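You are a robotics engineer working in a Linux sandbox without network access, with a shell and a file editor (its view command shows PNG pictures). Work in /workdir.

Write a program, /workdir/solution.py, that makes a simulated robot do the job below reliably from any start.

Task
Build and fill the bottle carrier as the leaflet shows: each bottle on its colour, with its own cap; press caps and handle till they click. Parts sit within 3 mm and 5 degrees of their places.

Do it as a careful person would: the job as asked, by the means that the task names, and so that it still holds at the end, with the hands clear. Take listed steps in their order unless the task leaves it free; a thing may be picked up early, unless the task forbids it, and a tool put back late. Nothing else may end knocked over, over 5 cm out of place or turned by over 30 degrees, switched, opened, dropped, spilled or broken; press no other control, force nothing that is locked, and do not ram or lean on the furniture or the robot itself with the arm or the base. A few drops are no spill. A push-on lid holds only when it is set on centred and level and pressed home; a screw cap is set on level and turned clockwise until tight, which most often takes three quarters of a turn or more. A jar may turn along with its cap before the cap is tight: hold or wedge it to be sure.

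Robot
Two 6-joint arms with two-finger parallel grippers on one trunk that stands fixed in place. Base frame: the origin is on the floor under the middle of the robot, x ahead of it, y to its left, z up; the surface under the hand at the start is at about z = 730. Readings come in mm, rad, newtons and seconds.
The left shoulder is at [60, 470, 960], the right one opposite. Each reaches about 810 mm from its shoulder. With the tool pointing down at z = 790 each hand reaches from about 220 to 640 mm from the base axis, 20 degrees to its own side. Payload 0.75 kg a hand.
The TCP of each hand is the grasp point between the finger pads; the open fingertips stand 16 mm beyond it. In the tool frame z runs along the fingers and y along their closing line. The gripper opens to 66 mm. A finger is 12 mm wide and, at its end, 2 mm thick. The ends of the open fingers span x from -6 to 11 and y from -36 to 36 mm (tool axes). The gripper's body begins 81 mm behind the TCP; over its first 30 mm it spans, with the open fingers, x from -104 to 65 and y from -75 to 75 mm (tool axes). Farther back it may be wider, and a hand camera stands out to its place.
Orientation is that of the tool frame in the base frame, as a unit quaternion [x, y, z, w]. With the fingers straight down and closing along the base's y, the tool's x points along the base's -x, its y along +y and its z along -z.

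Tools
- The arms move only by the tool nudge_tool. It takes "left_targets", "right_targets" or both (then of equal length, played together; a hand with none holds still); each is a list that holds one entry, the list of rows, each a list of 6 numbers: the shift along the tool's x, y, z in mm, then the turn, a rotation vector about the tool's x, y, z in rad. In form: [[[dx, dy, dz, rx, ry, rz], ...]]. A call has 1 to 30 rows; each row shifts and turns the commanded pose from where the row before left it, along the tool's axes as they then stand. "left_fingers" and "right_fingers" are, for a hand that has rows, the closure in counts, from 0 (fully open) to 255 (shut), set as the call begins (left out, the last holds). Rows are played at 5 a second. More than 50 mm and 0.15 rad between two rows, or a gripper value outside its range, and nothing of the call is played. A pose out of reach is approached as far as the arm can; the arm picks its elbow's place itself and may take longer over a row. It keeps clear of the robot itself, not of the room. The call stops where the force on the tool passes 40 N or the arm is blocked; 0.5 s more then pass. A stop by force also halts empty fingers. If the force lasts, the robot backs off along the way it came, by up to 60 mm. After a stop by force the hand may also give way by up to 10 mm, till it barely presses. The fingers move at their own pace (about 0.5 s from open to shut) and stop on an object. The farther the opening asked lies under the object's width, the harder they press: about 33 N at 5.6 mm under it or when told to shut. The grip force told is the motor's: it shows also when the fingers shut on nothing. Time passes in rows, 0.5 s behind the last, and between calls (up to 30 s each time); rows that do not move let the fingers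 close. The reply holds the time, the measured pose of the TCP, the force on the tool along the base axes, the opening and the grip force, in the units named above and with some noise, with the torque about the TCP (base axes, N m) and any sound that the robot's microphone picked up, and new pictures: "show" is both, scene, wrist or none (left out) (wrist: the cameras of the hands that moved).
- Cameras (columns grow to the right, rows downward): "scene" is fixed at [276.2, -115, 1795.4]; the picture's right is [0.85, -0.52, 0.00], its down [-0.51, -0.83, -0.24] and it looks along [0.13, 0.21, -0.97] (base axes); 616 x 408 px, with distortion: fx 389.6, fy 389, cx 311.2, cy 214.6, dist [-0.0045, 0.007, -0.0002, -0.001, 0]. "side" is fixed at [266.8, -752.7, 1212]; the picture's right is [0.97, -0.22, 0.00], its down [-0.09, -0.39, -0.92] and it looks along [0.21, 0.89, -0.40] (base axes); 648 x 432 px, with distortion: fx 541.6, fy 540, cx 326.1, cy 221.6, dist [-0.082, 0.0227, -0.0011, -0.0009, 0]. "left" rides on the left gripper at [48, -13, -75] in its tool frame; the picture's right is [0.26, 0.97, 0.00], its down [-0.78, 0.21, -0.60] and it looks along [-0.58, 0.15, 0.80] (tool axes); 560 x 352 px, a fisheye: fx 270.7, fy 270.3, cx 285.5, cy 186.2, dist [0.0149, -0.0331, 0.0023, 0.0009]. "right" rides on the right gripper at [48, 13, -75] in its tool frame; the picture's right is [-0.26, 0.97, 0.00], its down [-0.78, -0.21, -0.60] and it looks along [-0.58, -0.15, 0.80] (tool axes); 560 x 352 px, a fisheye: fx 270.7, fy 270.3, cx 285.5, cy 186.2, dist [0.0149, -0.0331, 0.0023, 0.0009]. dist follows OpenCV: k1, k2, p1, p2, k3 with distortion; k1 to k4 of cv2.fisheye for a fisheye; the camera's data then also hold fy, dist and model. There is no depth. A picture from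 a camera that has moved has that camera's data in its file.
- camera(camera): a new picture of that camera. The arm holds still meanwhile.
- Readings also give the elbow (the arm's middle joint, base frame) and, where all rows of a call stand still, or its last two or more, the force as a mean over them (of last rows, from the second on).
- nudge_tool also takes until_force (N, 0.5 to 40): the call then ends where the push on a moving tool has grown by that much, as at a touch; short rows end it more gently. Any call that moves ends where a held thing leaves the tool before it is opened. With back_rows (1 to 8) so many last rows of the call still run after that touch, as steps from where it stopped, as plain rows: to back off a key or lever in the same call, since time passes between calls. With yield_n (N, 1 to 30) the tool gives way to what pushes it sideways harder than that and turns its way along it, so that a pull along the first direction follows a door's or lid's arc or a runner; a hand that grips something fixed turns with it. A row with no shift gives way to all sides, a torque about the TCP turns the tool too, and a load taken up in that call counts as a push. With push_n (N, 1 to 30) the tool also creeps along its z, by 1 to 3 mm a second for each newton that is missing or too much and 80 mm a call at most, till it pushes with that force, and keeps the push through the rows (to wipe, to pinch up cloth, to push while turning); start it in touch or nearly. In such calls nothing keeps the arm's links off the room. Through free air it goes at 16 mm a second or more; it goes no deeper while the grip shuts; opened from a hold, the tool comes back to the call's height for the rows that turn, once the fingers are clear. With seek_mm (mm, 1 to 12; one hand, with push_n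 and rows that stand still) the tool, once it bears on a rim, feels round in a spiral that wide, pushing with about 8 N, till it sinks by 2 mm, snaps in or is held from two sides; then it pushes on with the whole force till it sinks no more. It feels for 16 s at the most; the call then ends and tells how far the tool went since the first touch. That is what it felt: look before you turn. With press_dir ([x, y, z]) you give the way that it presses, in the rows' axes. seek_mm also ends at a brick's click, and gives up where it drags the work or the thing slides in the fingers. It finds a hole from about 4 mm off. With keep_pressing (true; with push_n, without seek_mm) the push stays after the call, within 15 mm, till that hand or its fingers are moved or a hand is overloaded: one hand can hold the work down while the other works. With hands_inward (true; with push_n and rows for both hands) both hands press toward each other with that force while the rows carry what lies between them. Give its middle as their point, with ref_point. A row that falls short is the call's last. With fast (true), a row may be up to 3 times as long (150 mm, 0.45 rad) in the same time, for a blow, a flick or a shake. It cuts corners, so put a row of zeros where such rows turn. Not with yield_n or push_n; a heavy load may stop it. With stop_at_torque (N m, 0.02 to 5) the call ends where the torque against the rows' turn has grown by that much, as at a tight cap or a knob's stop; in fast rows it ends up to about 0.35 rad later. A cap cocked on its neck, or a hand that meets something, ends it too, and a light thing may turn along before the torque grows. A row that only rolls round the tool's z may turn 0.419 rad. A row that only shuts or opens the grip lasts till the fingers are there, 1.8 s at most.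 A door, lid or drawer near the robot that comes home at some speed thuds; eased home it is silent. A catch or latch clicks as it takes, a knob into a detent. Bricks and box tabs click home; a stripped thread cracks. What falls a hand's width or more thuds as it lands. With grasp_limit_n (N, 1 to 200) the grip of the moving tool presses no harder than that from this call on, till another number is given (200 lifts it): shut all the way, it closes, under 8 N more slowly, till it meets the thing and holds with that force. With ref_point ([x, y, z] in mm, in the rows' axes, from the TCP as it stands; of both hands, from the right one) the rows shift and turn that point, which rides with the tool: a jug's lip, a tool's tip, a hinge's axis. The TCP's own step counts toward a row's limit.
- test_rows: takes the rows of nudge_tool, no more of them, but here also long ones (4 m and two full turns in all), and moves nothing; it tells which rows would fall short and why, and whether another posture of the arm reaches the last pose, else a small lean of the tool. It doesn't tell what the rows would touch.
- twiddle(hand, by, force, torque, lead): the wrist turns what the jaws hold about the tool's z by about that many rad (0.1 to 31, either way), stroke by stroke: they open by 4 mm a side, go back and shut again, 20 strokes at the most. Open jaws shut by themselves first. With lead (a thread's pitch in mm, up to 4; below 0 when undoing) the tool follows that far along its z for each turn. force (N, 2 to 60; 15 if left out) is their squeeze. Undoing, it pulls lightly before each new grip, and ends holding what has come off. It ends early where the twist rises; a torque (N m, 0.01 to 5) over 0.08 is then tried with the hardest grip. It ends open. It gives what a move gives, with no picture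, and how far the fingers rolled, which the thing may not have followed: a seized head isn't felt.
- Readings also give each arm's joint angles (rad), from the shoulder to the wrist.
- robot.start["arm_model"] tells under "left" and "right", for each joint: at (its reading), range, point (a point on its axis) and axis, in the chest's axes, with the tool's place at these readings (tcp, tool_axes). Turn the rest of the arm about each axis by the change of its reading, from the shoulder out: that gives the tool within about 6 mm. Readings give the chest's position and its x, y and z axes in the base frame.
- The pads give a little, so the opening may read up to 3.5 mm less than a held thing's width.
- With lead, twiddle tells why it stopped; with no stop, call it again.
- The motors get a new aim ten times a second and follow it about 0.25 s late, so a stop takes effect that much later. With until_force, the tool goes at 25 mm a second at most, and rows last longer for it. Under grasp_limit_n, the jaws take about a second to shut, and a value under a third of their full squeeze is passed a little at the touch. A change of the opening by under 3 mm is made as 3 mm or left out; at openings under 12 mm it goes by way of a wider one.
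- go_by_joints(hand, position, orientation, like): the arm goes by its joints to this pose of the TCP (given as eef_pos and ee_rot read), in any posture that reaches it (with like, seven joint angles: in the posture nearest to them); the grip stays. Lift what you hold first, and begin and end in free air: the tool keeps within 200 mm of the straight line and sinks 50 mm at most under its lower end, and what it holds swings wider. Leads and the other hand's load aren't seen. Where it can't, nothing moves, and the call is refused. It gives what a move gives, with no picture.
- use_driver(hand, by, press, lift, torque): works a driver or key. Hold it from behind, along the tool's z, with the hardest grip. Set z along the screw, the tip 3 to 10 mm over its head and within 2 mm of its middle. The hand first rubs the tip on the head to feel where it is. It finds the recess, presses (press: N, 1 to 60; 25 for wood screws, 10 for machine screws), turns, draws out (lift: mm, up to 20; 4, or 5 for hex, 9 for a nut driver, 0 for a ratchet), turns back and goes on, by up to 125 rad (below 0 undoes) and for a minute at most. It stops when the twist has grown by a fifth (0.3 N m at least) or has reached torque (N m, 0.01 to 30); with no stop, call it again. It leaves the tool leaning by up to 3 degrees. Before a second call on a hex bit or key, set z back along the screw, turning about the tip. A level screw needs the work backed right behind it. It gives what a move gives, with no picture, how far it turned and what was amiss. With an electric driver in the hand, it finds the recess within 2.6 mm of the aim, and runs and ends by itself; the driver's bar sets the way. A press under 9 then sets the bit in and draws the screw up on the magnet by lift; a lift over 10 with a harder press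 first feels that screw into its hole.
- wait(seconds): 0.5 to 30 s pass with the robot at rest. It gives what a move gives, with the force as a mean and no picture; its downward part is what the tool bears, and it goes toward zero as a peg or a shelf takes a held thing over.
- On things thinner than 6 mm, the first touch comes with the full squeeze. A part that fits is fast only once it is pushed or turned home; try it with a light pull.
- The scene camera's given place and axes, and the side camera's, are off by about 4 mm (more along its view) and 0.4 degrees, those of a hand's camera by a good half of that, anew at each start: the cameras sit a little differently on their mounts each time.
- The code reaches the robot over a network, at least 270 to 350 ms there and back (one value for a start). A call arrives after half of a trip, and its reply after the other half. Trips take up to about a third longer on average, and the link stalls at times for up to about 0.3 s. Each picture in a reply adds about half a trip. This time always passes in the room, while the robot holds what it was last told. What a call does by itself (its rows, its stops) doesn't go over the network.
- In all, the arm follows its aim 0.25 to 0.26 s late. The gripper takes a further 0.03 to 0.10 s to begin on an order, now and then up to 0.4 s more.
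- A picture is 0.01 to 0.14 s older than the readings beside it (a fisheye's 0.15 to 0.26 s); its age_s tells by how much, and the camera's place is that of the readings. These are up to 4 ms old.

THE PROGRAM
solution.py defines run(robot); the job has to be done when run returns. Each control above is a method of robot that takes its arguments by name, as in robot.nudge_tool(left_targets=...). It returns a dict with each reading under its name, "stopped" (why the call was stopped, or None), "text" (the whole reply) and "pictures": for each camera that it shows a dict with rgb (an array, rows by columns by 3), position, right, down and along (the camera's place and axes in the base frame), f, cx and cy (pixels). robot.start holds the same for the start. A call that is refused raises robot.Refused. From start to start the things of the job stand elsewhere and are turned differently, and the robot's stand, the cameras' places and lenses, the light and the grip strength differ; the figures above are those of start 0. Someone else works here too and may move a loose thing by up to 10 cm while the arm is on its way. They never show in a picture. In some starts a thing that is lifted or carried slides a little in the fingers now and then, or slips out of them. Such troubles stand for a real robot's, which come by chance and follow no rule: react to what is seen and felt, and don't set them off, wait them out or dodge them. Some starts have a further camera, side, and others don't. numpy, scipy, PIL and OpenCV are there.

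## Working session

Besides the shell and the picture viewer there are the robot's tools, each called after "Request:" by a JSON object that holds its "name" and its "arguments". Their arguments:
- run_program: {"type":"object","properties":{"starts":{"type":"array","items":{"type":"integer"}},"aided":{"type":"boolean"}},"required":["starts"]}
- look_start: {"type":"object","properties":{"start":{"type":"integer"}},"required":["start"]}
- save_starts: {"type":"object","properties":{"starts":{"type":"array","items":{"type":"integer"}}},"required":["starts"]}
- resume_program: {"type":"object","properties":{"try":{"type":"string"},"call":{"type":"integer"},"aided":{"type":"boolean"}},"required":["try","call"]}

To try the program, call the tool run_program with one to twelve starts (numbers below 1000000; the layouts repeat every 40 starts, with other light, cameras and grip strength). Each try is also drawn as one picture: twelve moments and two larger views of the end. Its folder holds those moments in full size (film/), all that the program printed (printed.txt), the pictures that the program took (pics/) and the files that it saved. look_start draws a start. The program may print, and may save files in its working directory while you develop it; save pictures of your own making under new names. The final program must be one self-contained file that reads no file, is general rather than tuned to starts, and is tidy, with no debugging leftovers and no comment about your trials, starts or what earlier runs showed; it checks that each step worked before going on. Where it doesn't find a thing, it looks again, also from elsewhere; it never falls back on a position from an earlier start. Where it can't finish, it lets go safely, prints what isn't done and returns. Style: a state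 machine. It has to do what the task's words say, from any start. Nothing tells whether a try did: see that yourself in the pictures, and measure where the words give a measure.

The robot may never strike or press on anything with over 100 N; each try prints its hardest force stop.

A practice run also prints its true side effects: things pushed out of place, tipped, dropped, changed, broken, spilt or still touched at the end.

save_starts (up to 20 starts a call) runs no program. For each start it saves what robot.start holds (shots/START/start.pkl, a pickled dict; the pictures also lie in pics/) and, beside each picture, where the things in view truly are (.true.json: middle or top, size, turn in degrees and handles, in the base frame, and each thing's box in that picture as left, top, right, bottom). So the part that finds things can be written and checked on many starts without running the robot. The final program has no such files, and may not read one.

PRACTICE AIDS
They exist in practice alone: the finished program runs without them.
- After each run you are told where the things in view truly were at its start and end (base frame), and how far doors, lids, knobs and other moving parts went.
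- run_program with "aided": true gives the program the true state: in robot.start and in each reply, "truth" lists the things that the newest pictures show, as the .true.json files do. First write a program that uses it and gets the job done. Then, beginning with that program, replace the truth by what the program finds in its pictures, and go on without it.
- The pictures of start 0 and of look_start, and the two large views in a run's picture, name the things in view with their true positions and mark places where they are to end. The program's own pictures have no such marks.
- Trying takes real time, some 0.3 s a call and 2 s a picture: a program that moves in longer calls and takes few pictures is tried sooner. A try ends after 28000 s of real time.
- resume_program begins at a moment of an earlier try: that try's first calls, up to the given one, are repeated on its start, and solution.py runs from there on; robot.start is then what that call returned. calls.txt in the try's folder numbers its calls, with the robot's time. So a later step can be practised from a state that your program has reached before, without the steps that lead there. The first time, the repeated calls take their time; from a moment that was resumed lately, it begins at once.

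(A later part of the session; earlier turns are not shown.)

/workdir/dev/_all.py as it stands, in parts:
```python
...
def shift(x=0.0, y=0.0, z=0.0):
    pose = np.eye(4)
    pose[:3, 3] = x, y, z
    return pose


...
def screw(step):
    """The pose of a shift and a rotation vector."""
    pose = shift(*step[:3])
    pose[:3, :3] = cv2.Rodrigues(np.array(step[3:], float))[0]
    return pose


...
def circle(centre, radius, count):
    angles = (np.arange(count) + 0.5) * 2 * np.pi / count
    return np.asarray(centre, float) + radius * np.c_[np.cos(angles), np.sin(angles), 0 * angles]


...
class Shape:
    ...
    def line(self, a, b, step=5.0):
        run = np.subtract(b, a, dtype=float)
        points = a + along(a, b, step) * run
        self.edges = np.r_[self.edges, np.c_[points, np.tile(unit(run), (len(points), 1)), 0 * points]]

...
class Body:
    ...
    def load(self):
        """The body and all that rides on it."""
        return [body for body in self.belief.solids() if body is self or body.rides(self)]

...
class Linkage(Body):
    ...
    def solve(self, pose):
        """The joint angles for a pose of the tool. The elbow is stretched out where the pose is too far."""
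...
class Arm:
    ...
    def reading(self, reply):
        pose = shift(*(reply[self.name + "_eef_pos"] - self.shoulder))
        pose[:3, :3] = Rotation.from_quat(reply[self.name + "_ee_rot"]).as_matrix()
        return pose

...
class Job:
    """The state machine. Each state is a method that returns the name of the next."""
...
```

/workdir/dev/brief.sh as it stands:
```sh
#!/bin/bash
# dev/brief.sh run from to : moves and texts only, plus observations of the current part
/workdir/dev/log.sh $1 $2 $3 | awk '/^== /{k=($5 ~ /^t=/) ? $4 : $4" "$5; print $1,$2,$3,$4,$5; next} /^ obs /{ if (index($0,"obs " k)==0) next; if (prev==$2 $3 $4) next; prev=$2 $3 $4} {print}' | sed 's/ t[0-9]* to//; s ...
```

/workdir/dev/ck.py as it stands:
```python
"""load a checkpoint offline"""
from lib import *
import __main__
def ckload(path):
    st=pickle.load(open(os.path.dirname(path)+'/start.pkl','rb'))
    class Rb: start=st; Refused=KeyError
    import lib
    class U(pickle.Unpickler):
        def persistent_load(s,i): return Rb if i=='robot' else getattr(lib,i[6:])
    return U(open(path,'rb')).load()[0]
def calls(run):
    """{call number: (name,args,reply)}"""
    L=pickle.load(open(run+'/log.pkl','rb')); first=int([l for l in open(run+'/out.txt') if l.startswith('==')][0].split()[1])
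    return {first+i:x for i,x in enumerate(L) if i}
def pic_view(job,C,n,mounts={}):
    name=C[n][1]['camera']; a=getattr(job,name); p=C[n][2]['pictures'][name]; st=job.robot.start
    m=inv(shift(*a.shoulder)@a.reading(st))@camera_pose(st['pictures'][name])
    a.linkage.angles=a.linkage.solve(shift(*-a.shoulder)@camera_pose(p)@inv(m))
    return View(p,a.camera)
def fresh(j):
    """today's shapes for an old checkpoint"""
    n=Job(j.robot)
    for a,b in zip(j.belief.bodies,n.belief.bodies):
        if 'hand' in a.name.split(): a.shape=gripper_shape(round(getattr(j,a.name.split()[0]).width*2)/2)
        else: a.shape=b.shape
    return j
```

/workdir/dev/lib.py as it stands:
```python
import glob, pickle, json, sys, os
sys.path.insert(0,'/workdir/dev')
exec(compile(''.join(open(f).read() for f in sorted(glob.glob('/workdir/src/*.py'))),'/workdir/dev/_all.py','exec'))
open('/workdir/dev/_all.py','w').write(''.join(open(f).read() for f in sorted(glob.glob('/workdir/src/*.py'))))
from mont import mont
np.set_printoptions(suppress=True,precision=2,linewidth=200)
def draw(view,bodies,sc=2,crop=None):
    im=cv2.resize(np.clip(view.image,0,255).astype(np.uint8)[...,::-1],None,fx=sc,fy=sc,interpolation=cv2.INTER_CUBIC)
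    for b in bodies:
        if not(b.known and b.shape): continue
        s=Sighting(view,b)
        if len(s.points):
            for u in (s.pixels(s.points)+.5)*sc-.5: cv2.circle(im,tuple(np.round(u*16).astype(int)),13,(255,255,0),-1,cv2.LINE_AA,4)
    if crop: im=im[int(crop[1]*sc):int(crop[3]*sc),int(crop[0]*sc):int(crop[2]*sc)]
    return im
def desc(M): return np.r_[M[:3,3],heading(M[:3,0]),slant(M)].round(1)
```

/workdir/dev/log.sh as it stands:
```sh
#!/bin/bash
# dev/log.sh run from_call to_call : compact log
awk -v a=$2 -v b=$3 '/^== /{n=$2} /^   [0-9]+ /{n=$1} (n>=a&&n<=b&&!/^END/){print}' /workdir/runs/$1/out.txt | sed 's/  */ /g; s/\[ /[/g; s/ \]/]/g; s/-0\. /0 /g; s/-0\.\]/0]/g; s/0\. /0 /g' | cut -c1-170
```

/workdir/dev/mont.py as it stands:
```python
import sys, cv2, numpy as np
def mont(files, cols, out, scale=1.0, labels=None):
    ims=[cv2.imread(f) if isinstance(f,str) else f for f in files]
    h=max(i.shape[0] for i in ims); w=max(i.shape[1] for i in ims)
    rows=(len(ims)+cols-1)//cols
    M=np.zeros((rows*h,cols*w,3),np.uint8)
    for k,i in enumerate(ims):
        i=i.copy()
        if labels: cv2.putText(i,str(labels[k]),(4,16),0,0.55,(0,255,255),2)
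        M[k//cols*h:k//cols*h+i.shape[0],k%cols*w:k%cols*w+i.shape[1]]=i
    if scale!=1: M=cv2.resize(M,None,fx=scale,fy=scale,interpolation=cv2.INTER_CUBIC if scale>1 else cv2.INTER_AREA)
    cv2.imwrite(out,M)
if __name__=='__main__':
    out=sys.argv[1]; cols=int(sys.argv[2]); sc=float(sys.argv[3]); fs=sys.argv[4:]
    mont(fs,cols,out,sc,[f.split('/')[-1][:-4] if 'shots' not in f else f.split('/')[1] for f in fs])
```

```bash
cd /workdir; dev/brief.sh 027_start6 726 762 150;  dev/brief.sh 027_start9 760 826 150
```

```text
 726 r [633 -240 887] err [1.5 1.6 -1.9] 0.9d F [-3 -1 0] 
 727 r [633 -240 887] err [0.1 0.3 -2.8] 0.6d F [-6 -2 1] 
 728 r fingers 254 w 15.2 F 33.0
 729 r [634 -240 929] err [-2.6 -2.4 -4.5] 0.4d F [1 1 -3] 
== 729 carry handle t=1365
 730 r [315 26 958] err [-1.8 1.6 -4.1] 0.7d F [0 0 1] [-0.5 -2.8 51.9]
 732 l [393 73 968] err [-0.9 2.7 0.6] 0.7d F [-6 4 -1] 
 obs handle 0733l+0734r q=0.78 [0.2 1.6 0.4 1.1 -0.1 0.1]
 obs handle 0733l+0734r q=0.79 [0.2 1.6 0.5 1.2 -0.1 0.1]
 obs handle 0733l+0734r q=0.78 [0.2 1.6 0.4 1.1 -0.1 0.1]
 735 r [316 26 940] err [-1 0.5 -2.4] 0.7d F [0 2 1] [0.2 -2.3 35.7]
 obs handle 0736l+0737r q=0.81 [0.4 0 -0.2 -0.1 -0.2 -0.1]
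== 737 insert handle t=1384
 738 r [315 27 934] err [0.8 0.1 -0.7] 0.4d F [2 7 -1] [0.2 0 31.4]
 739 r [315 27 929] err [0.2 0.7 -2.4] 0.4d F [1 0 0] [-1 -0.6 24.7]
 740 r [315 27 925] err [0.1 -0.3 -3.4] 0.2d F [0 1 2] [0.1 -0.4 19.7]
 741 r [315 27 920] err [0 -1.3 -2.3] 0.2d F [0 0 2] [1 -0.5 15.7]
 742 r [315 27 914] err [-0.2 -0.9 -3] 0.4d F [0 1 1] [0.6 -1 9.1]
 743 r [315 27 908] err [-0.5 -0.8 -3.1] 0.3d F [1 2 0] [0.6 -1.2 2.9]
 744 r [315 27 903] err [-0.3 -0.6 -0.4] 0.3d F [0 -1 4] [0.5 -1 0.7]
== 744 release handle t=1393
 745 r fingers 135 w 31.2 F 0.1
 746 r [315 26 961] err [-3.1 0.8 -1.4] 0.9d F [-1 0 -3] 
 obs handle 0747l+0748r q=0.92 [-0.3 -0.1 0.1 -0.2 0 0]
== 748 check handle t=1397
CHECK handle True False [0.1 -1.2 0.7 -0.5 0.1 0] 
== 748 press handle t=1397
 749 r fingers 100 w 40.0 F 0.0
 750 r [318 27 954] err [-0.4 0.9 1.5] 0.4d F [-4 -8 -2] 
 751 r [318 27 936] err [-1.9 0.7 -3.2] 0.6d F [5 11 1] 
 752 r [318 27 936] err [-0.2 0 -3.1] 0.3d F [4 7 0] 
 753 r [318 27 928] err [-0.2 -0.3 0.8] 0.2d F [4 10 2] 
 754 r [318 27 928] err [-0.2 -0.4 1.2] 0.5d F [3 5 4] 4
 755 r [318 27 928] err [-0.2 -0.5 1.2] 0.5d F [1 2 2] 8
 756 r [318 27 928] err [-1 -1.8 1] 0.1d F [-4 -9 2] 12
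 757 r [318 27 928] err [-1 -1.8 0.9] 0.1d F [1 2 8] 16
 758 r [318 27 928] err [-0.9 -1.8 0.9] 0.1d F [1 3 13] 20
 759 r [318 27 928] err [-0.7 -1.4 1] 0.1d F [-2 -5 12] 24
 760 r [318 27 928] err [-0.9 -1.7 1] 0.2d F [-3 -4 16] 28
 761 r [318 27 928] err [-0.8 -1.8 0.9] 0.2d F [1 2 21] 32
 TXT 762 ['heard: snap']
 762 r [318 27 928] err [-1.3 -2.8 -0.8] 0.1d F [5 10 1] 
 760 r [309 16 934] err [-0.6 -1 -4.2] 0.5d F [-1 -3 1] [2 -0.1 27.8]
 761 r [309 16 934] err [-0.6 -0.3 -4.7] 0.4d F [-2 -4 -1] [0.7 0.2 27.3]
 762 r [309 16 929] err [-0.4 1.7 -1.2] 0.5d F [0 2 2] [-2.5 0.5 25.8]
 763 r [309 16 925] err [-0.1 1.9 0.4] 0.7d F [0 0 6] [-3.3 0.8 23.4]
 764 r [309 16 920] err [2.8 0.3 1.3] 0.7d F [0 -2 4] [-1.3 3.8 19.3]
 765 r [309 16 914] err [2.3 0.2 0.1] 0.7d F [0 0 1] [-1.3 3.3 12]
 766 r [309 16 908] err [2.1 0.3 0.2] 0.6d F [0 0 2] [-1.2 2.9 6.2]
 767 r [309 16 903] err [2.1 0.3 1.4] 0.7d F [0 1 3] [-1.4 3.1 2.3]
== 767 release handle t=1372
 768 r fingers 135 w 31.2 F 0.1
 769 r [311 16 964] err [-2.2 1.4 -3.5] 0.4d F [0 0 -2] 
 obs handle 0770l+0771r q=0.89 [0.5 -1.1 -0.9 0.2 -0.8 -0.2]
== 771 check handle t=1376
CHECK handle True False [-1.1 1.9 1.3 0.6 -0.2 -0.1] 
== 771 press handle t=1376
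 772 r fingers 100 w 40.3 F 0.0
 773 r [311 18 955] err [-1.2 0.4 2] 0.4d F [1 2 2] 
 774 r [311 18 937] err [-1.3 -0.1 -0.8] 0.3d F [0 1 2] 
 775 r [311 18 937] err [-1.6 -0.7 -2.7] 0.3d F [-1 -2 1] 
 776 r [311 18 937] err [-1.2 -0.5 -5] 0.5d F [-4 -5 0] 
 777 r [311 18 937] err [0.9 0.1 -5.6] 0.5d F [0 -1 1] 
 778 r [311 18 929] err [1.9 0.9 0.9] 0.9d F [1 5 12] 
 779 r [311 18 929] err [1.8 0.7 1] 1.1d F [-1 -1 11] 4
 780 r [311 18 929] err [2.1 0.4 0.7] 1.2d F [2 2 14] 8
 TXT 781 ['heard: snap']
 781 r [311 18 928] err [1.5 0.3 0] 1.3d F [2 5 19] 12
 782 r [311 18 928] err [1.4 0.1 0.2] 1.2d F [-4 -5 3] 
 783 r [313 18 983] err [-1.1 -2.1 -2.8] 0.3d F [-4 -6 -3] 
press: the right arm did not get where it was sent
== 784 recover handle t=1397
== 784 locate handle t=1397
 785 l [300 330 1000] err [1.9 -0.6 1.1] 0.4d F [4 -1 1] 
 786 r [301 -27 989] err [0.4 2.9 -0.5] 0.2d F [5 8 0] 
 787 r fingers 0 w 66.0 F 0.2
 obs handle 0788r q=0.90 [0 0.1 0 0 0 0.1]
 obs handle 0788r q=0.89 [0.1 0 0 0 0 0]
== 788 choose handle t=1407
== 788 inspect handle t=1407
 790 r [300 -330 1000] err [3 2 2.2] 0.3d F [4 3 1] 
 791 l [286 85 967] err [-0.8 -0.2 0.7] 0.2d F [-2 4 -1] 
 793 l [300 330 1000] err [-0.8 1.3 0.2] 0.4d F [3 -2 1] 
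 794 r [261 -8 934] err [1.7 0.8 1.1] 0.7d F [-1 -5 0] 
== 795 choose handle t=1435
== 795 grasp handle t=1435
 797 r [300 -330 1000] err [0.5 1.6 1.5] 0.3d F [4 2 1] 
 798 l fingers 135 w 30.7 F 0.0
 800 l [309 16 980] err [-1.8 0.8 -0.7] 0.2d F [-4 6 -2] 
 obs handle 0801l q=0.86 [-0.2 -0.3 0 0 0 -0.1]
 802 l [309 16 927] err [-0.8 -0.2 -1.4] 0.2d F [1 -1 2] 
 obs handle 0803l q=0.84 [0.3 0.1 0 0 0 0]
 804 l [309 15 905] err [-0.9 0.9 -0.5] 0.1d F [1 -1 2] 
 805 l [309 15 905] err [0 0.2 -2.2] 0.1d F [0 0 1] 
 806 l fingers 254 w 15.6 F 28.5
 807 l [309 15 948] err [-2.1 3.8 -16.5] 2.1d F [1 -2 -11] [-8.4 -3.6 28.6]
== 807 carry handle t=1463
 808 l [309 15 959] err [-1 3.6 -15.6] 1.9d F [2 -3 -12] [-7.6 -2.6 40.5]
 809 r [357 -178 1012] err [2.7 1.6 1.4] 0.7d F [-4 -2 -1] 
 obs handle 0810l+0811r q=0.84 [0.6 0.6 0.1 0.4 0.3 0.1]
 812 l [310 17 941] err [-2 2.2 -10.8] 1.2d F [5 -9 -8] [-4.6 -3.5 27.2]
 obs handle 0813l+0814r q=0.83 [0.4 0 -0.1 0 -0.2 0]
== 814 insert handle t=1473
 815 l [310 17 935] err [0 3.4 -7.7] 1.0d F [4 -8 -8] [-5.5 -0.4 24.3]
 816 l [310 17 935] err [0.6 0.5 -7.6] 0.3d F [3 -6 -8] [-0.9 0.4 24.4]
 817 l [310 17 935] err [0.1 0.2 -7.4] 0.4d F [2 -4 -8] [-0.7 0 24.6]
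 818 l [310 17 930] err [-1 -1.1 -8.8] 0.4d F [1 1 -6] [1.1 -1.8 18.2]
 819 l [310 17 926] err [-0.8 -1.2 -8.5] 0.5d F [0 0 -6] [1.1 -1.8 14.5]
 820 l [310 17 921] err [-0.5 -1.5 -8.3] 0.4d F [1 0 -6] [1.5 -1.4 9.7]
 821 l [310 17 915] err [-0.5 -1.7 -9.3] 0.4d F [0 0 -6] [1.7 -1.4 2.7]
 822 l [310 17 909] err [-1.5 -3.7 -5.5] 0.5d F [0 -2 -2] [4.6 -2 0.5]
== 822 release handle t=1483
 823 l fingers 135 w 31.7 F 0.0
 824 l [308 13 963] err [-0.7 1.6 3.3] 0.7d F [0 -1 -3] 
== 826 check handle t=1488
CHECK handle True True [2.9 -1.4 0.2 0 -0.4 -0.1] 
== 826 choose handle t=1488
== 826 inspect handle t=1488
```

```bash
cd /workdir; dev/brief.sh 027_start2 417 467 150; cd dev; python - <<'E'
from ck import *
C=calls('../runs/027_start2')
for n in range(424,448):
    r=C[n][2]; print(n,C[n][0],r.get('time_s'),[ (t['centre'],t['tilt'],t['yaw']) for t in r.get('truth',[]) if 'orange juice cap' in t['name']], np.round(r.get('left_eef_pos',0)), r.get('left_grip_width'))
print([ (n,c[2]['text']) for n,c in C.items() if c[0]=='camera'][3])
import collections
for s in (0,2,3,5,6,9,10):
    C=calls(f'../runs/027_start{s}'); print(s,[n for n,c in C.items() if c[0]=='camera' and 'heard' in c[2]['text']])
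E
```

```text
== 417 check red cap
CHECK red cap True True [0 0 0 0 0 0] [-0.5 -0.4 0]
== 417 choose red cap
== 417 grasp orange cap
 418 l fingers 54 w 51.9 F 0.0
 420 l [245 310 825] err [1.9 -0.5 1.7] 0.4d F [2 -3 -1] 
 obs orange cap 0421l q=0.78 [0 -0.2 0 0 0 0]
 422 l [245 309 772] err [2.9 0.9 0.7] 0.5d F [0 -1 2] 
 obs orange cap 0423l q=0.90 [-0.6 -0.2 -0.1 0 0 0]
 424 l [244 309 750] err [2.3 1 0.9] 0.6d F [1 -1 2] 
 425 l [244 309 750] err [0.4 1.3 0] 0.6d F [-1 0 1] 
 426 l [244 309 750] err [-0.8 0.6 -0.2] 0.5d F [0 0 2] 
 427 l fingers 254 w 33.6 F 33.5
 428 l [244 310 790] err [4.5 -0.8 1.7] 0.7d F [-1 0 -4] 
== 428 carry orange cap
 TXT 429 ['heard: thud', 'stopped in row 7 (left hand): the held thing left the tool; the commanded pose is now the measured one']
carry: the left arm was stopped: stopped in row 7 (left hand): the held thing left the tool; the commanded pose is now the measured one
== 430 recover orange cap
 431 l fingers 208 w 11.9 F 0.0
 432 l [259 295 975] err [1.3 -1.7 1.9] 0.5d F [-1 -1 -2] 
== 432 locate orange cap
 433 r [300 -330 1000] err [1.3 -0.3 -1] 0.1d F [1 0 -3] 
 434 l [233 332 991] err [-0.6 -0.4 0.8] 0.3d F [3 -2 1] 
 435 l fingers 0 w 65.8 F 0.0
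 obs orange cap 0436l q=0.00 REJ 
== 436 choose orange cap
== 436 grasp orange cap
 437 l fingers 54 w 51.9 F 0.1
 438 l [221 310 826] err [0.2 -2 0.2] 0.2d F [0 0 2] 
 obs orange cap 0439l q=0.84 [2.2 -0.7 0.1 0 0 0]
 440 l [218 308 774] err [2.1 -0.8 0.6] 0.3d F [0 -1 2] 
 obs orange cap 0441l q=0.90 [0.1 -0.1 0.1 0 0 0]
 442 l [216 307 752] err [2.9 -0.8 0.2] 0.5d F [1 -1 2] 
 443 l [216 307 752] err [0.8 -1.1 0.2] 0.2d F [1 0 0] 
 444 l [216 307 752] err [-0.8 -0.4 0.4] 0.3d F [2 -1 1] 
 445 l fingers 254 w 33.9 F 32.8
 446 l [214 307 792] err [4.7 -3.6 1.2] 0.6d F [0 0 -3] 
== 446 carry orange cap
 448 l [272 9 901] err [1.9 -1.4 1.2] 0.5d F [-2 5 0] 
 449 r [372 -136 967] err [0.8 0.9 -2.6] 0.3d F [-3 -1 0] 
 obs orange cap 0450l+0451r q=0.75 [-2.7 -0.1 0.4 -0.4 1.2 0]
 452 l [259 35 878] err [2 -0.3 -1.3] 0.2d F [2 -6 -2] [1.2 1.6 20.7]
 obs orange cap 0453l+0454r q=0.85 [0.3 0.2 0.4 0.3 -0.8 0]
== 454 insert orange cap
 455 l [259 36 870] err [1.7 -0.2 -1.1] 0.4d F [1 -1 2] [0.9 1.5 13.9]
 456 l [259 36 870] err [-0.1 1.4 -3.4] 0.6d F [0 -2 1] [-1.3 0.5 11.6]
 457 l [259 36 870] err [-0.2 1.4 -4.3] 0.6d F [0 3 1] [-1.4 0.4 10.7]
 458 l [259 36 870] err [-0.2 0.4 -3.9] 0.5d F [0 -1 1] [-0.5 0 11.1]
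 459 l [259 36 866] err [0.6 -1 -0.4] 0.4d F [0 0 6] [1.1 0.1 10.6]
 460 l [259 36 862] err [1.4 -3 3.4] 0.8d F [0 1 9] [3.3 -0.1 10.4]
 461 l [259 36 862] err [1.6 -3.2 3.1] 0.9d F [0 2 12] 4 [3.6 -0.1 10.1]
 462 l [259 36 862] err [1.7 -3.3 3] 0.9d F [1 0 16] 8 [3.7 0 10]
 463 l [259 36 865] err [1.3 -3.2 0] 0.8d F [2 -2 9] [3.5 -0.3 10]
== 463 release orange cap
 464 l fingers 74 w 47.0 F 0.0
 465 l [260 34 924] err [0.5 -1.6 1.8] 0.4d F [0 0 -3] 
 obs orange cap 0466l+0467r q=0.89 [0.1 0 0 0.1 -0.2 0]
== 467 check orange cap
CHECK orange cap False False [1.3 0.2 10.3 -0.5 -0.1 0] [-0.1 -0.4 0]
== 467 choose orange cap
== 467 grasp orange cap
424 nudge_tool 873.2 [([239.0, 312.0, 738.0], 0, 112.0)] [245. 315. 749.] 51.9
425 nudge_tool 874.3 [([239.0, 312.0, 738.0], 0, 112.0)] [243. 316. 748.] 51.9
426 nudge_tool 875.4 [([239.0, 312.0, 738.0], 0, 112.0)] [242. 315. 748.] 51.9
427 nudge_tool 877.0 [([239.0, 312.0, 738.0], 0, 112.0)] [242. 315. 748.] 33.6
428 nudge_tool 878.7 [([243.0, 312.0, 780.0], 1, 112.0)] [248. 315. 790.] 33.6
429 nudge_tool 881.5 [([211.0, 309.0, 738.0], 180, 78.0)] [260. 303. 903.] 0.0
430 go_by_joints 882.6 [([211.0, 309.0, 738.0], 180, 78.0)] [260. 303. 903.] 0.0
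431 nudge_tool 884.2 [([211.0, 309.0, 738.0], 180, 78.0)] [260. 303. 903.] 11.9
432 nudge_tool 886.4 [([211.0, 309.0, 738.0], 180, 78.0)] [262. 302. 975.] 11.9
433 nudge_tool 891.3 [([211.0, 309.0, 738.0], 180, 78.0)] [262. 301. 976.] 11.9
434 nudge_tool 894.3 [([211.0, 309.0, 738.0], 180, 78.0)] [234. 341. 991.] 11.9
435 nudge_tool 895.8 [([211.0, 309.0, 738.0], 180, 78.0)] [234. 341. 991.] 65.8
436 camera None [([211.0, 309.0, 738.0], 180, 78.0)] 0 None
437 nudge_tool 898.7 [([211.0, 309.0, 738.0], 180, 78.0)] [234. 342. 991.] 51.9
438 nudge_tool 904.4 [([211.0, 309.0, 738.0], 180, 78.0)] [220. 316. 825.] 51.9
439 camera None [([211.0, 309.0, 738.0], 180, 78.0)] 0 None
440 nudge_tool 907.3 [([211.0, 309.0, 738.0], 180, 78.0)] [217. 313. 773.] 51.9
441 camera None [([211.0, 309.0, 738.0], 180, 78.0)] 0 None
442 nudge_tool 909.4 [([211.0, 309.0, 738.0], 180, 78.0)] [215. 312. 751.] 51.9
443 nudge_tool 910.5 [([211.0, 309.0, 738.0], 180, 78.0)] [213. 312. 751.] 51.9
444 nudge_tool 911.6 [([211.0, 309.0, 738.0], 180, 78.0)] [212. 312. 751.] 51.9
445 nudge_tool 913.7 [([210.0, 310.0, 738.0], 180, 78.0)] [210. 313. 752.] 33.9
446 nudge_tool 915.3 [([215.0, 306.0, 779.0], 180, 78.0)] [216. 311. 792.] 33.9
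447 nudge_tool 922.4 [([277.0, 22.0, 890.0], 179, 176.0)] [280.  26. 900.] 33.9
(15, 'taken')
0 []
2 []
3 []
5 []
6 []
9 []
10 []
```

```bash
cd /workdir; dev/log.sh 027_start7 172 175 | cut -c1-120; dev/log.sh 027_start9 146 150 | cut -c1-120; dev/log.sh 027_start6 578 599 | cut -c1-130; ls runs/027_start7/ov | sed -n '/017[45]/p'; python dev/mont.py /tmp/m.png 2 0.8 runs/027_start7/ov/017[45]*.jpg runs/027_start6/ov/059[345]*.jpg
```

```text
 172 r fingers 189 w 16.7 F 0.0
 173 r t386 to [336. -18. 852.] err [0.6 -1. -1.] 0.5d F [1. 2. -3.] 
 obs long divider 0174l q=0.95 [0 0 0 0 0 0]
 obs short divider 0174l q=0.87 [0 0.2 0 0.2 0 0.]
 obs name plate 0174l q=0.67 REJ 
 obs long divider 0175r q=0.97 [0 0 0 0.1 0 0]
 obs short divider 0175r q=0.91 [0 -0.2 0 -0.1 0 0.]
 obs red cap 0175r q=1.00 [0.1 0.1 0 0 0 0.]
 obs purple cap 0175r q=1.00 [0 0 0 0 0 0.]
 obs carrier 0174l+0175r q=0.85 [0.1 0.1 0 0 0 0.]
 obs short divider 0174l+0175r q=0.74 [0.2 -0.1 0.2 -0.2 0.2 0]
 obs short divider 0174l+0175r q=0.72 [0.4 -1. 0.3 -1.1 0.2 0]
 obs short divider 0174l+0175r q=0.84 [0 -12.9 2.4 -12.5 0 -0.1]
 obs short divider 0174l+0175r q=0.93 [0.4 -16.8 3.4 -16.4 0 -0.2]
== 175 check short divider t=386 real=415 cpu=40
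CHECK short divider False False [-0.5 16.8 3.4 16.4 0 -0.2] 
== 175 choose short divider t=386 real=415 cpu=40
== 175 grasp short divider t=386 real=415 cpu=40
 146 r t314 to [331. -13. 824.] err [1.1 -0.9 -1.5] 0.7d F [-3. -6. 0] [-0.3 -0.9 35.7]
 147 r t315 to [335. -13. 816.] err [0.9 0.1 -1.6] 0.7d F [-4. -7. 1.] [-0.2 0.1 28.7]
 148 r t316 to [335. -13. 809.] err [0.1 -0.4 -4.3] 0.5d F [1. 1. 2.] [-0.6 -0.4 19.]
 149 r t317 to [336. -13. 797.] err [0.7 0 -4.] 0.6d F [1. 0 2.] [0.3 0.1 7.3]
 150 r t318 to [336. -13. 786.] err [1.1 0.2 0.1] 0.6d F [-2. -3. 10.] [0.7 0.3 0.4]
== 150 release short divider t=318 real=337 cpu=34
 579 l t1083 to [283. 21. 873.] err [-1.1 -0.3 0.1] 0.4d F [2. -6. -1.] [-0.6 -0.9 22.1]
 obs red bottle 0580l q=0.96 [0 0 0 0 0 0.]
 obs orange bottle 0580l q=0.92 [0 0 0 0 0 0]
 obs name plate 0580l q=0.86 [0 0 0 0 0 0]
 obs short divider 0580l q=0.95 [0 0 0 -0.1 0 0.]
 obs yellow bottle 0581r q=0.93 [0 0 0 0 0 0]
 obs purple bottle 0581r q=0.85 [0 0 0 0 0 0]
 obs long divider 0581r q=0.91 [0 0 0 0 0 0]
 obs name plate 0581r q=0.96 [0 0 0 0 0 0.]
 obs blue bottle 0580l+0581r q=0.85 [0.1 0 0 0 0 0]
 obs blue cap 0580l+0581r q=0.86 [0 0 0.3 0.1 -0.3 0]
== 581 insert blue cap t=1083 real=1206 cpu=108
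 582 l t1086 to [283. 21. 866.] err [-0.2 -1.8 0.2] 0.4d F [-2. 5. 0] [1.1 -1.5 15.2]
 583 l t1088 to [283. 21. 866.] err [0.4 -2. 0.2] 0.5d F [-1. 4. 0] [1.6 -1.2 15.2]
 584 l t1089 to [283. 21. 866.] err [0.1 -1.3 0.2] 0.3d F [-2. 4. 0.] [1. -0.9 15.2]
 585 l t1090 to [283. 21. 866.] err [0.2 0.5 0.4] 0.6d F [-1. 4. 0.] [-0.2 0.6 15.4]
 586 l t1091 to [283. 21. 862.] err [-2. 4.4 -1.2] 1.2d F [0 0 1.] [-4.4 1.9 9.9]
 587 l t1092 to [283. 21. 858.] err [-1.7 3.9 2.1] 0.9d F [-1. 1. 6.] [-3.9 1.7 9.2]
 588 l t1093 to [283. 21. 855.] err [-1. 2.3 5.2] 0.7d F [1. -1. 13.] [-2.3 1.1 9.3]
 589 l t1094 to [283. 21. 855.] err [-0.4 1.6 5.1] 0.5d F [0 0 14.] 4 [-1.4 0.8 9.2]
 590 l t1095 to [283. 21. 855.] err [-1.1 3.7 2.8] 0.8d F [0 3. 14.] 8 [-3.3 1.9 6.9]
 591 l t1096 to [283. 21. 858.] err [-1.4 5. -2.1] 1.2d F [0 -2. 5.] [-4.4 2.7 4.8]
== 591 release blue cap t=1096 real=1228 cpu=108
 592 l fingers 74 w 46.4 F 0.0
 593 l t1100 to [282. 26. 915.] err [-1. 0.8 2.1] 0.3d F [0 0 -3.] 
 obs red bottle 0594l q=0.95 [0 0 0 0 0 0]
 obs orange bottle 0594l q=0.93 [-0.1 0 0 0 0 0]
 obs purple bottle 0594l q=0.86 [0 0 0 0 0 0.]
 obs name plate 0594l q=0.89 [0 0 0 0 0 0]
 obs yellow bottle 0595r q=0.91 [0 0 0 0 0 0.]
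 obs purple bottle 0595r q=0.88 [0 0 0 0 0 0.]
 obs long divider 0595r q=0.96 [0 0 0 0 0 0]
 obs name plate 0595r q=1.00 [0 0 0 0 0 0.]
 obs carrier 0594l+0595r q=0.85 [0 0.1 0 0 0 0.1]
 obs blue bottle 0594l+0595r q=0.55 [0.6 0 0 0 0 0.]
 obs blue bottle 0594l+0595r q=0.58 [1.1 -0.2 0 0 0 0.]
 obs blue cap 0594l+0595r q=0.47 [0 0 -0.1 -0.3 0.1 0.]
 obs blue cap 0594l+0595r q=0.46 [0.8 0.8 -1.4 -0.4 -0.3 0]
 obs blue cap 0594l+0595r q=0.47 [0.9 0.7 -1.4 -1.3 -1. -0.1]
 obs blue cap 0594l+0595r q=0.54 [0.5 0 -0.9 -5.5 -0.8 -0.3]
release: the blue cap is not where it was left
== 595 recover blue cap t=1100 real=1235 cpu=109
== 595 locate blue cap t=1100 real=1235 cpu=110
 596 r t1107 to [300 -330 1000.] err [0 -0.1 1.5] 0.5d F [1. 0 -2.] 
 597 l t1109 to [275. 73. 993.] err [-1.6 1.1 -2.4] 0.3d F [3. -5. -1.] 
 598 l fingers 0 w 66.0 F 0.0
 obs long divider 0599l q=0.94 [0 -0.1 0 0 0 0]
 obs short divider 0599l q=0.79 [0 0 0 0 0 0]
 obs short divider 0599l q=0.81 [0.2 0 0 0 0 0]
 obs name plate 0599l q=0.97 [-0.2 0 0 0 0 -0.1]
 obs handle 0599l q=0.96 [0.1 0 0 0 0 0.]
 obs blue cap 0599l q=0.63 [0 0 0.1 -0.2 0 0.]
 obs blue cap 0599l q=0.61 [-0.1 0.2 0.1 -0.2 0 0.]
 obs purple cap 0599l q=1.00 [0 0 0 0 0 0]
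 obs blue cap 0599l q=0.63 [-0.1 0.1 0.1 -0.1 0 0]
== 599 choose blue cap t=1111 real=1242 cpu=110
== 599 grasp blue cap t=1111 real=1243 cpu=111
0174l.jpg
0175r.jpg
```

View /tmp/m.png

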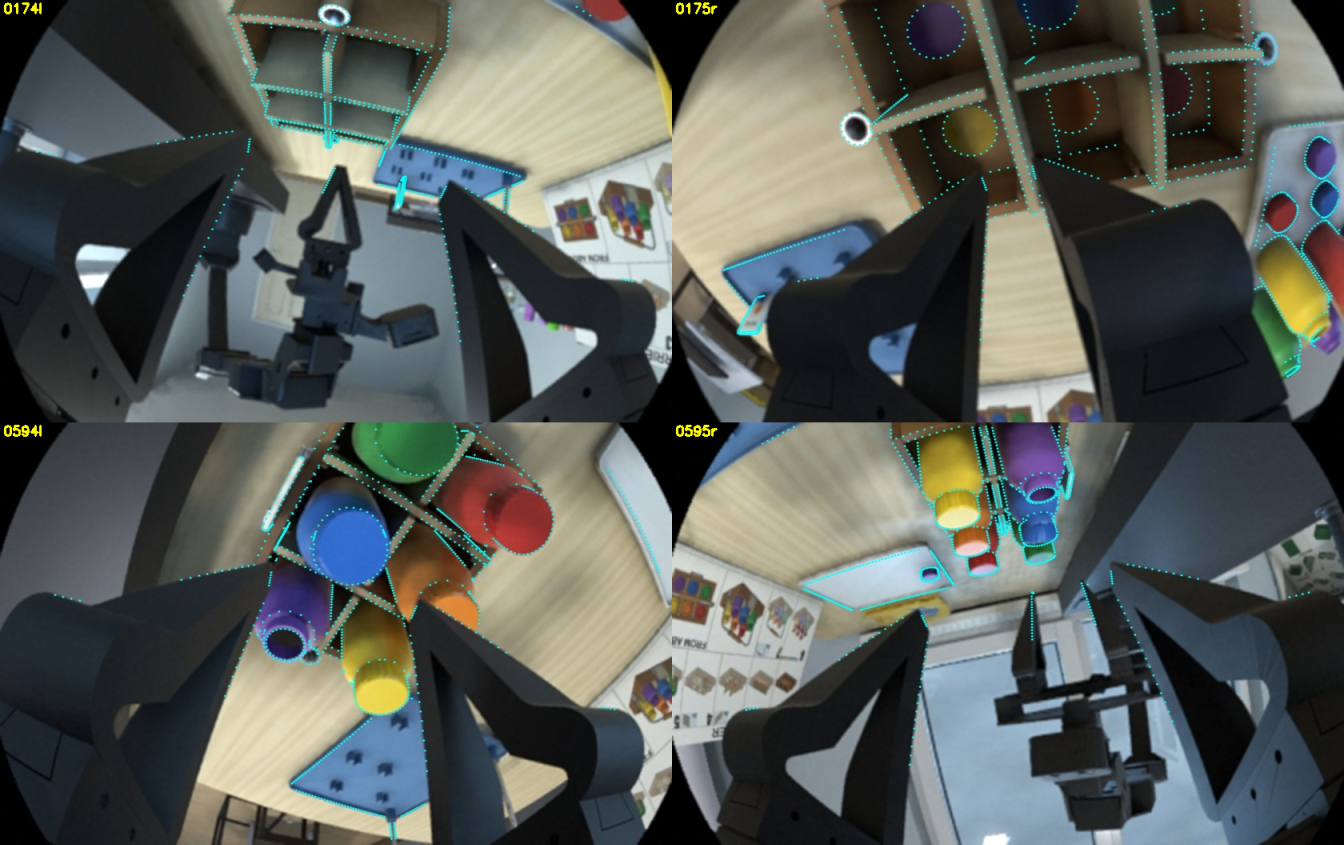

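```bash
cd /workdir/dev; cat > d4.py <<'E'
from ck import *
def show(run,n0,n1):
    C=calls('../runs/'+run); f=sorted(glob.glob(f'../runs/{run}/ck/{n0:04d}_*.pkl'))[0]; j=ckload(f); a=j.part.arm
    cmd=a.command.copy(); c0=a.linkage.solve(cmd); m0=a.linkage.angles.copy(); print(run,np.degrees(m0).round())
    print(n0,'meas-cmd',np.degrees(m0-c0).round(2))
    for n in range(n0+1,n1+1):
        name,k,r=C[n]
        if name!='nudge_tool' or a.name+'_targets' not in k: continue
        for row in k[a.name+'_targets'][0]: cmd=cmd@screw(row)
        c=a.linkage.solve(cmd); m=a.linkage.solve(a.reading(r))
        print(n,len(k[a.name+'_targets'][0]),'dcmd',np.degrees(c-c0).round(2),'dmeas',np.degrees(m-m0).round(2),'meas-cmd',np.degrees(m-c).round(2)); c0,m0=c,m
if __name__=='__main__':
  show('027_start6',581,588); show('027_start0',428,435)
E
OMP_NUM_THREADS=1 python d4.py | sed 's/  */ /g; s/-0\. /0 /g; s/ 0\. / 0 /g'
```

```text
027_start6 [-64. 34. 76. 1. 69. 11.]
581 meas-cmd [-0.1 1.47 1.15 -0.01 -0.62 0.14]
582 1 dcmd [ 0.07 2.52 -0.96 -0.37 -0.63 -0.22] dmeas [-0.06 1.14 -0.58 0.14 -0.42 -0.38] meas-cmd [-0.22 0.09 1.54 0.49 -0.41 -0.01]
583 1 dcmd [ 0 -0.06 -0.01 0.25 0.37 -0.09] dmeas [ 0.02 -0.01 0.01 0.06 -0.1 -0.41] meas-cmd [-0.2 0.15 1.56 0.31 -0.88 -0.34]
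584 1 dcmd [ 0 0. 0 0.14 0.45 -0.05] dmeas [ 0.05 0.02 -0.03 -0.11 0.22 0.09] meas-cmd [-0.15 0.16 1.53 0.05 -1.12 -0.19]
585 1 dcmd [ 0 0. 0 0.13 0.29 -0.05] dmeas [ 0.04 0.02 -0.07 0.16 0.51 0.16] meas-cmd [-0.1 0.18 1.46 0.07 -0.9 0.01]
586 1 dcmd [ 0 0.3 1.43 -0.12 -0.67 0.05] dmeas [-0.05 0.05 1.05 0.06 -0.43 -0.09] meas-cmd [-0.16 -0.07 1.08 0.25 -0.65 -0.13]
587 1 dcmd [ 0 0.31 0.27 0 -0.58 0.01] dmeas [ 0 -0.03 0.2 0.01 -0.42 -0.01] meas-cmd [-0.16 -0.41 1.01 0.25 -0.5 -0.14]
588 1 dcmd [ 0 0.23 0.2 0 -0.43 0 ] dmeas [-0.02 0.07 -0.15 0.06 -0.28 -0.05] meas-cmd [-0.19 -0.57 0.66 0.31 -0.35 -0.2 ]
027_start0 [-52. 28. 86. -3. 63. -12.]
428 meas-cmd [ 0.23 2.37 0.13 -0.1 -0.42 0.47]
429 1 dcmd [ 0.02 2.23 0.33 -0.04 -0.78 0.07] dmeas [-0.18 0.27 0.56 -0.06 -0.9 -0.34] meas-cmd [ 0.03 0.42 0.37 -0.11 -0.55 0.06]
430 1 dcmd [0 0 0 -0.08 -0.22 0.03] dmeas [ 0.07 0.27 0.04 -0.1 0.05 0.12] meas-cmd [ 0.11 0.68 0.41 -0.13 -0.28 0.16]
431 1 dcmd [0 0 0 -0.14 -0.45 0.06] dmeas [-0.03 0.01 0 0.07 -0.11 -0.06] meas-cmd [0.08 0.7 0.41 0.08 0.07 0.04]
432 1 dcmd [0 0 0 -0.14 -0.36 0.06] dmeas [-0.16 0.07 -0.01 0.06 -0.58 -0.17] meas-cmd [-0.08 0.77 0.4 0.28 -0.16 -0.19]
433 1 dcmd [0 0.34 0.26 0.16 -0.46 -0.07] dmeas [ 0.01 0.27 -0.03 -0.02 -0.65 0.04] meas-cmd [-0.07 0.7 0.11 0.1 -0.35 -0.07]
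434 1 dcmd [0 0.34 0.25 0 -0.6 -0.01] dmeas [ 0.04 -0.02 0.03 -0.09 -0.32 0.09] meas-cmd [-0.02 0.34 -0.1 0.01 -0.08 0.03]
435 1 dcmd [0 0.34 0.21 0 0.01 0 ] dmeas [-0.05 0.22 0.03 0.04 -0.1 -0.06] meas-cmd [-0.07 0.21 -0.28 0.05 -0.2 -0.03]
```

```bash
cd /workdir/dev; cat > d5.py <<'E'
from ck import *
def table(run):
    C=calls('../runs/'+run); st=pickle.load(open(f'../runs/{run}/ck/start.pkl','rb'))
    class Rb: start=st; Refused=KeyError
    j=Job(Rb); out=[]; states={}
    for l in open(f'../runs/{run}/out.txt'):
        if l.startswith('== '): w=l.split(); states[int(w[1])]=(w[2],w[4] if not w[4].startswith(('t=','real')) else w[3])
    cmd={a.name:a.reading(st) for a in j.arms}; last={a.name:a.linkage.angles for a in j.arms}; S=None
    for n in sorted(C):
        S=states.get(n-1,S); name,k,r=C[n]
        if isinstance(r,Exception) or name=='camera': continue
        for a in j.arms:
            m=a.linkage.solve(a.reading(r))
            if name=='go_by_joints' and k['hand']==a.name:
                cmd[a.name]=shift(*(k['position']-a.shoulder)); cmd[a.name][:3,:3]=Rotation.from_quat(k['orientation']).as_matrix()
            elif name=='nudge_tool' and a.name+'_targets' in k:
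                cs=[a.linkage.solve(cmd[a.name])]
                for row in k[a.name+'_targets'][0]: cmd[a.name]=cmd[a.name]@screw(row); cs.append(a.linkage.solve(cmd[a.name]))
                out.append(dict(n=n,arm=a.name,state=S,cs=np.degrees(cs),m0=np.degrees(last[a.name]),m=np.degrees(m),F=np.array(r[a.name+'_force']),stop=r['stopped'],z=r[a.name+'_eef_pos'][2]))
            last[a.name]=m
    return out
if __name__=='__main__':
    T={s:table(f'027_start{s}') for s in (0,2,3,5,6,9,10)}; pickle.dump(T,open('joints.pkl','wb'))
E
OMP_NUM_THREADS=1 python d5.py; cat > d6.py <<'E'
from ck import *
T=pickle.load(open('joints.pkl','rb'))
im=np.full((3*330,4*400,3),255,np.uint8)
for r,J in enumerate((1,2,4)):
  for c,s in enumerate((0,3,6,10)):
    for d in T[s]:
        if d['arm']!='left' or d['state'][0] not in('carry','insert','press') or d['state'][1] not in('cap',) or d['F'][2]>4: continue
        dm=(d['m']-d['m0'])[J]; e=(d['m']-d['cs'][-1])[J]; dc=(d['cs'][-1]-d['cs'][0])[J]
        x=np.sign(dm)*np.log1p(abs(dm)*3)*42; y=e*90-(0 if J==4 else 80)
        cv2.circle(im,(int(c*400+200+x),int(r*330+165-y)),3,(0,0,255) if len(d['cs'])==2 else (200,100,0),-1)
    for e in range(-2,4): y=int(r*330+165-(e*90-(0 if J==4 else 80))); (cv2.line(im,(c*400+10,y),(c*400+390,y),(200,200,200)),cv2.putText(im,str(e),(c*400,y),0,.4,0)) if r*330<y<r*330+330 else 0
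    cv2.line(im,(c*400+200,r*330+10),(c*400+200,r*330+320),(200,200,200)); cv2.putText(im,f'start {s} joint {J+1}',(c*400+20,r*330+20),0,.5,0)
cv2.imwrite('/tmp/m.png',im)
E
python d6.py
```

```text
(no output)
```

View /tmp/m.png

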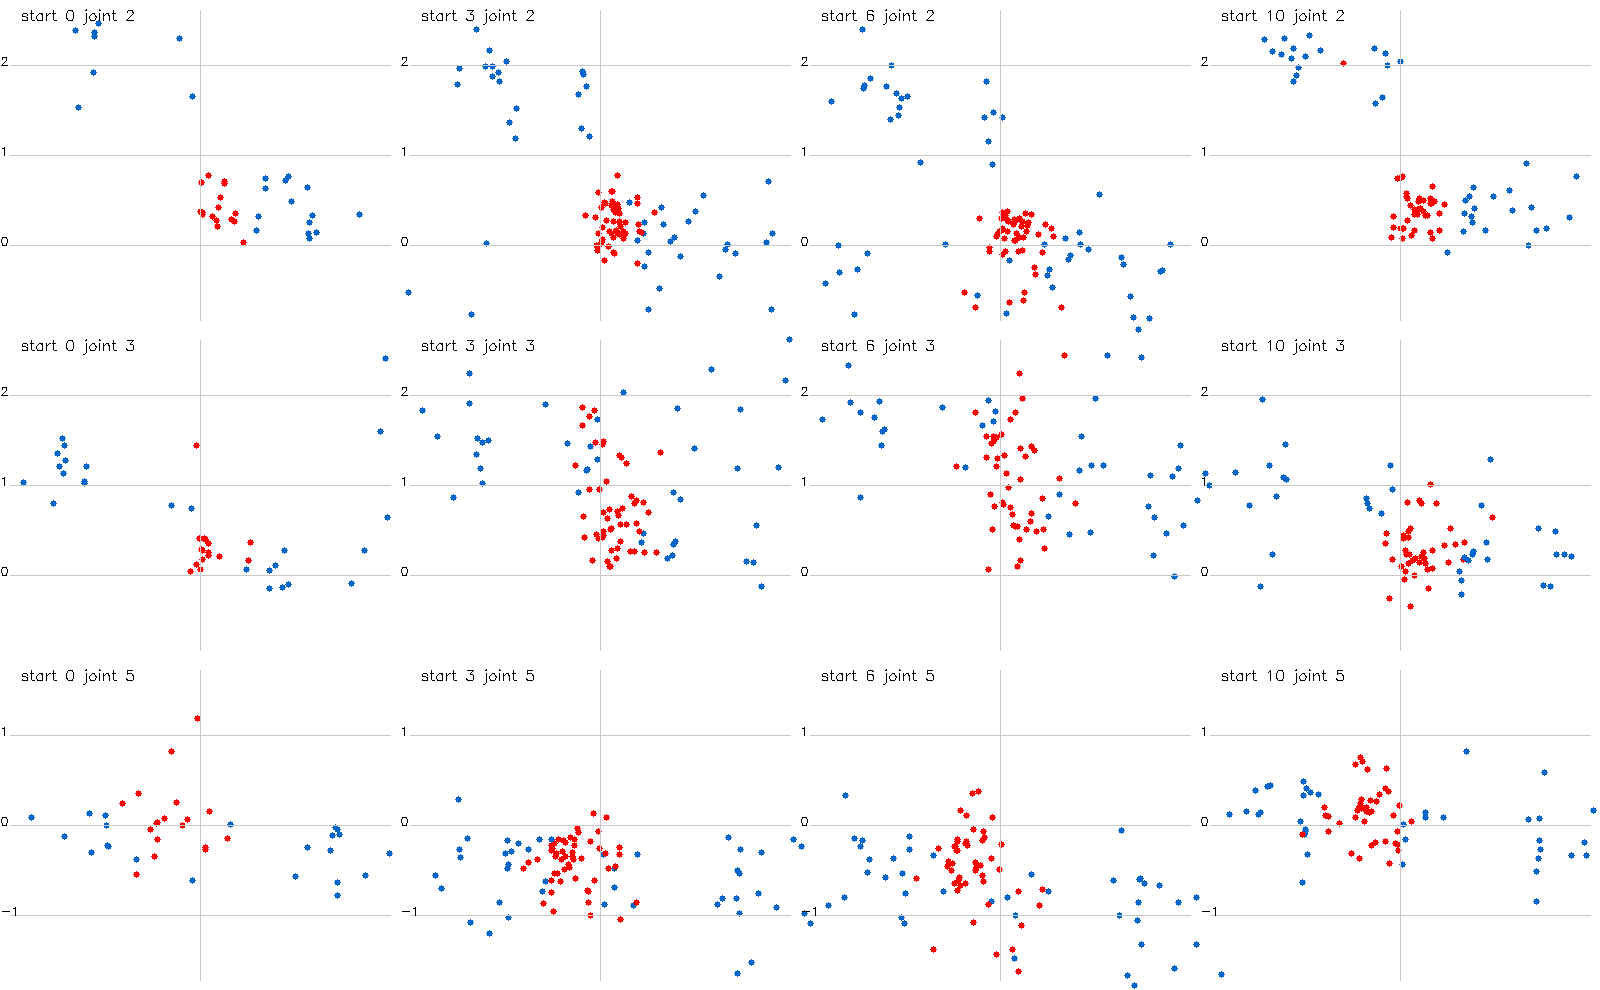

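```bash
cd /workdir/dev; cat > d7.py <<'E'
from ck import *
T=pickle.load(open('joints.pkl','rb'))
im=np.full((4*240,2*750,3),255,np.uint8)
for r,J in enumerate((0,1,2,4)):
  for c,s in enumerate((3,6)):
    for e in range(-2,4):
        y=int(r*240+120-(e*55-(0 if J in(0,4) else 50)))
        if r*240<y<r*240+240: cv2.line(im,(c*750+10,y),(c*750+740,y),(200,200,200)); cv2.putText(im,str(e),(c*750,y),0,.4,0)
    for d in T[s]:
        if d['arm']!='left' or abs(d['F'][2])>5 or not 170<d['n']<720: continue
        cs=d['cs'][:,J]; k=-2
        dm=(d['m']-d['m0'])[J]; e=(d['m']-d['cs'][-1])[J]; dc=cs[-1]-cs[max(-len(cs),-4)]
        col=(0,0,255) if dc>0.4 and dm>0.15 else (200,100,0) if dc<-0.4 and dm<-0.15 else (170,170,170)
        cv2.circle(im,(int(c*750+15+(d['n']-170)*1.3),int(r*240+120-(e*55-(0 if J in(0,4) else 50)))),2,col,-1)
    cv2.putText(im,f'start {s} joint {J+1}',(c*750+20,r*240+15),0,.5,0)
cv2.imwrite('/tmp/m.png',im)
E
python d7.py
```

```text
(no output)
```

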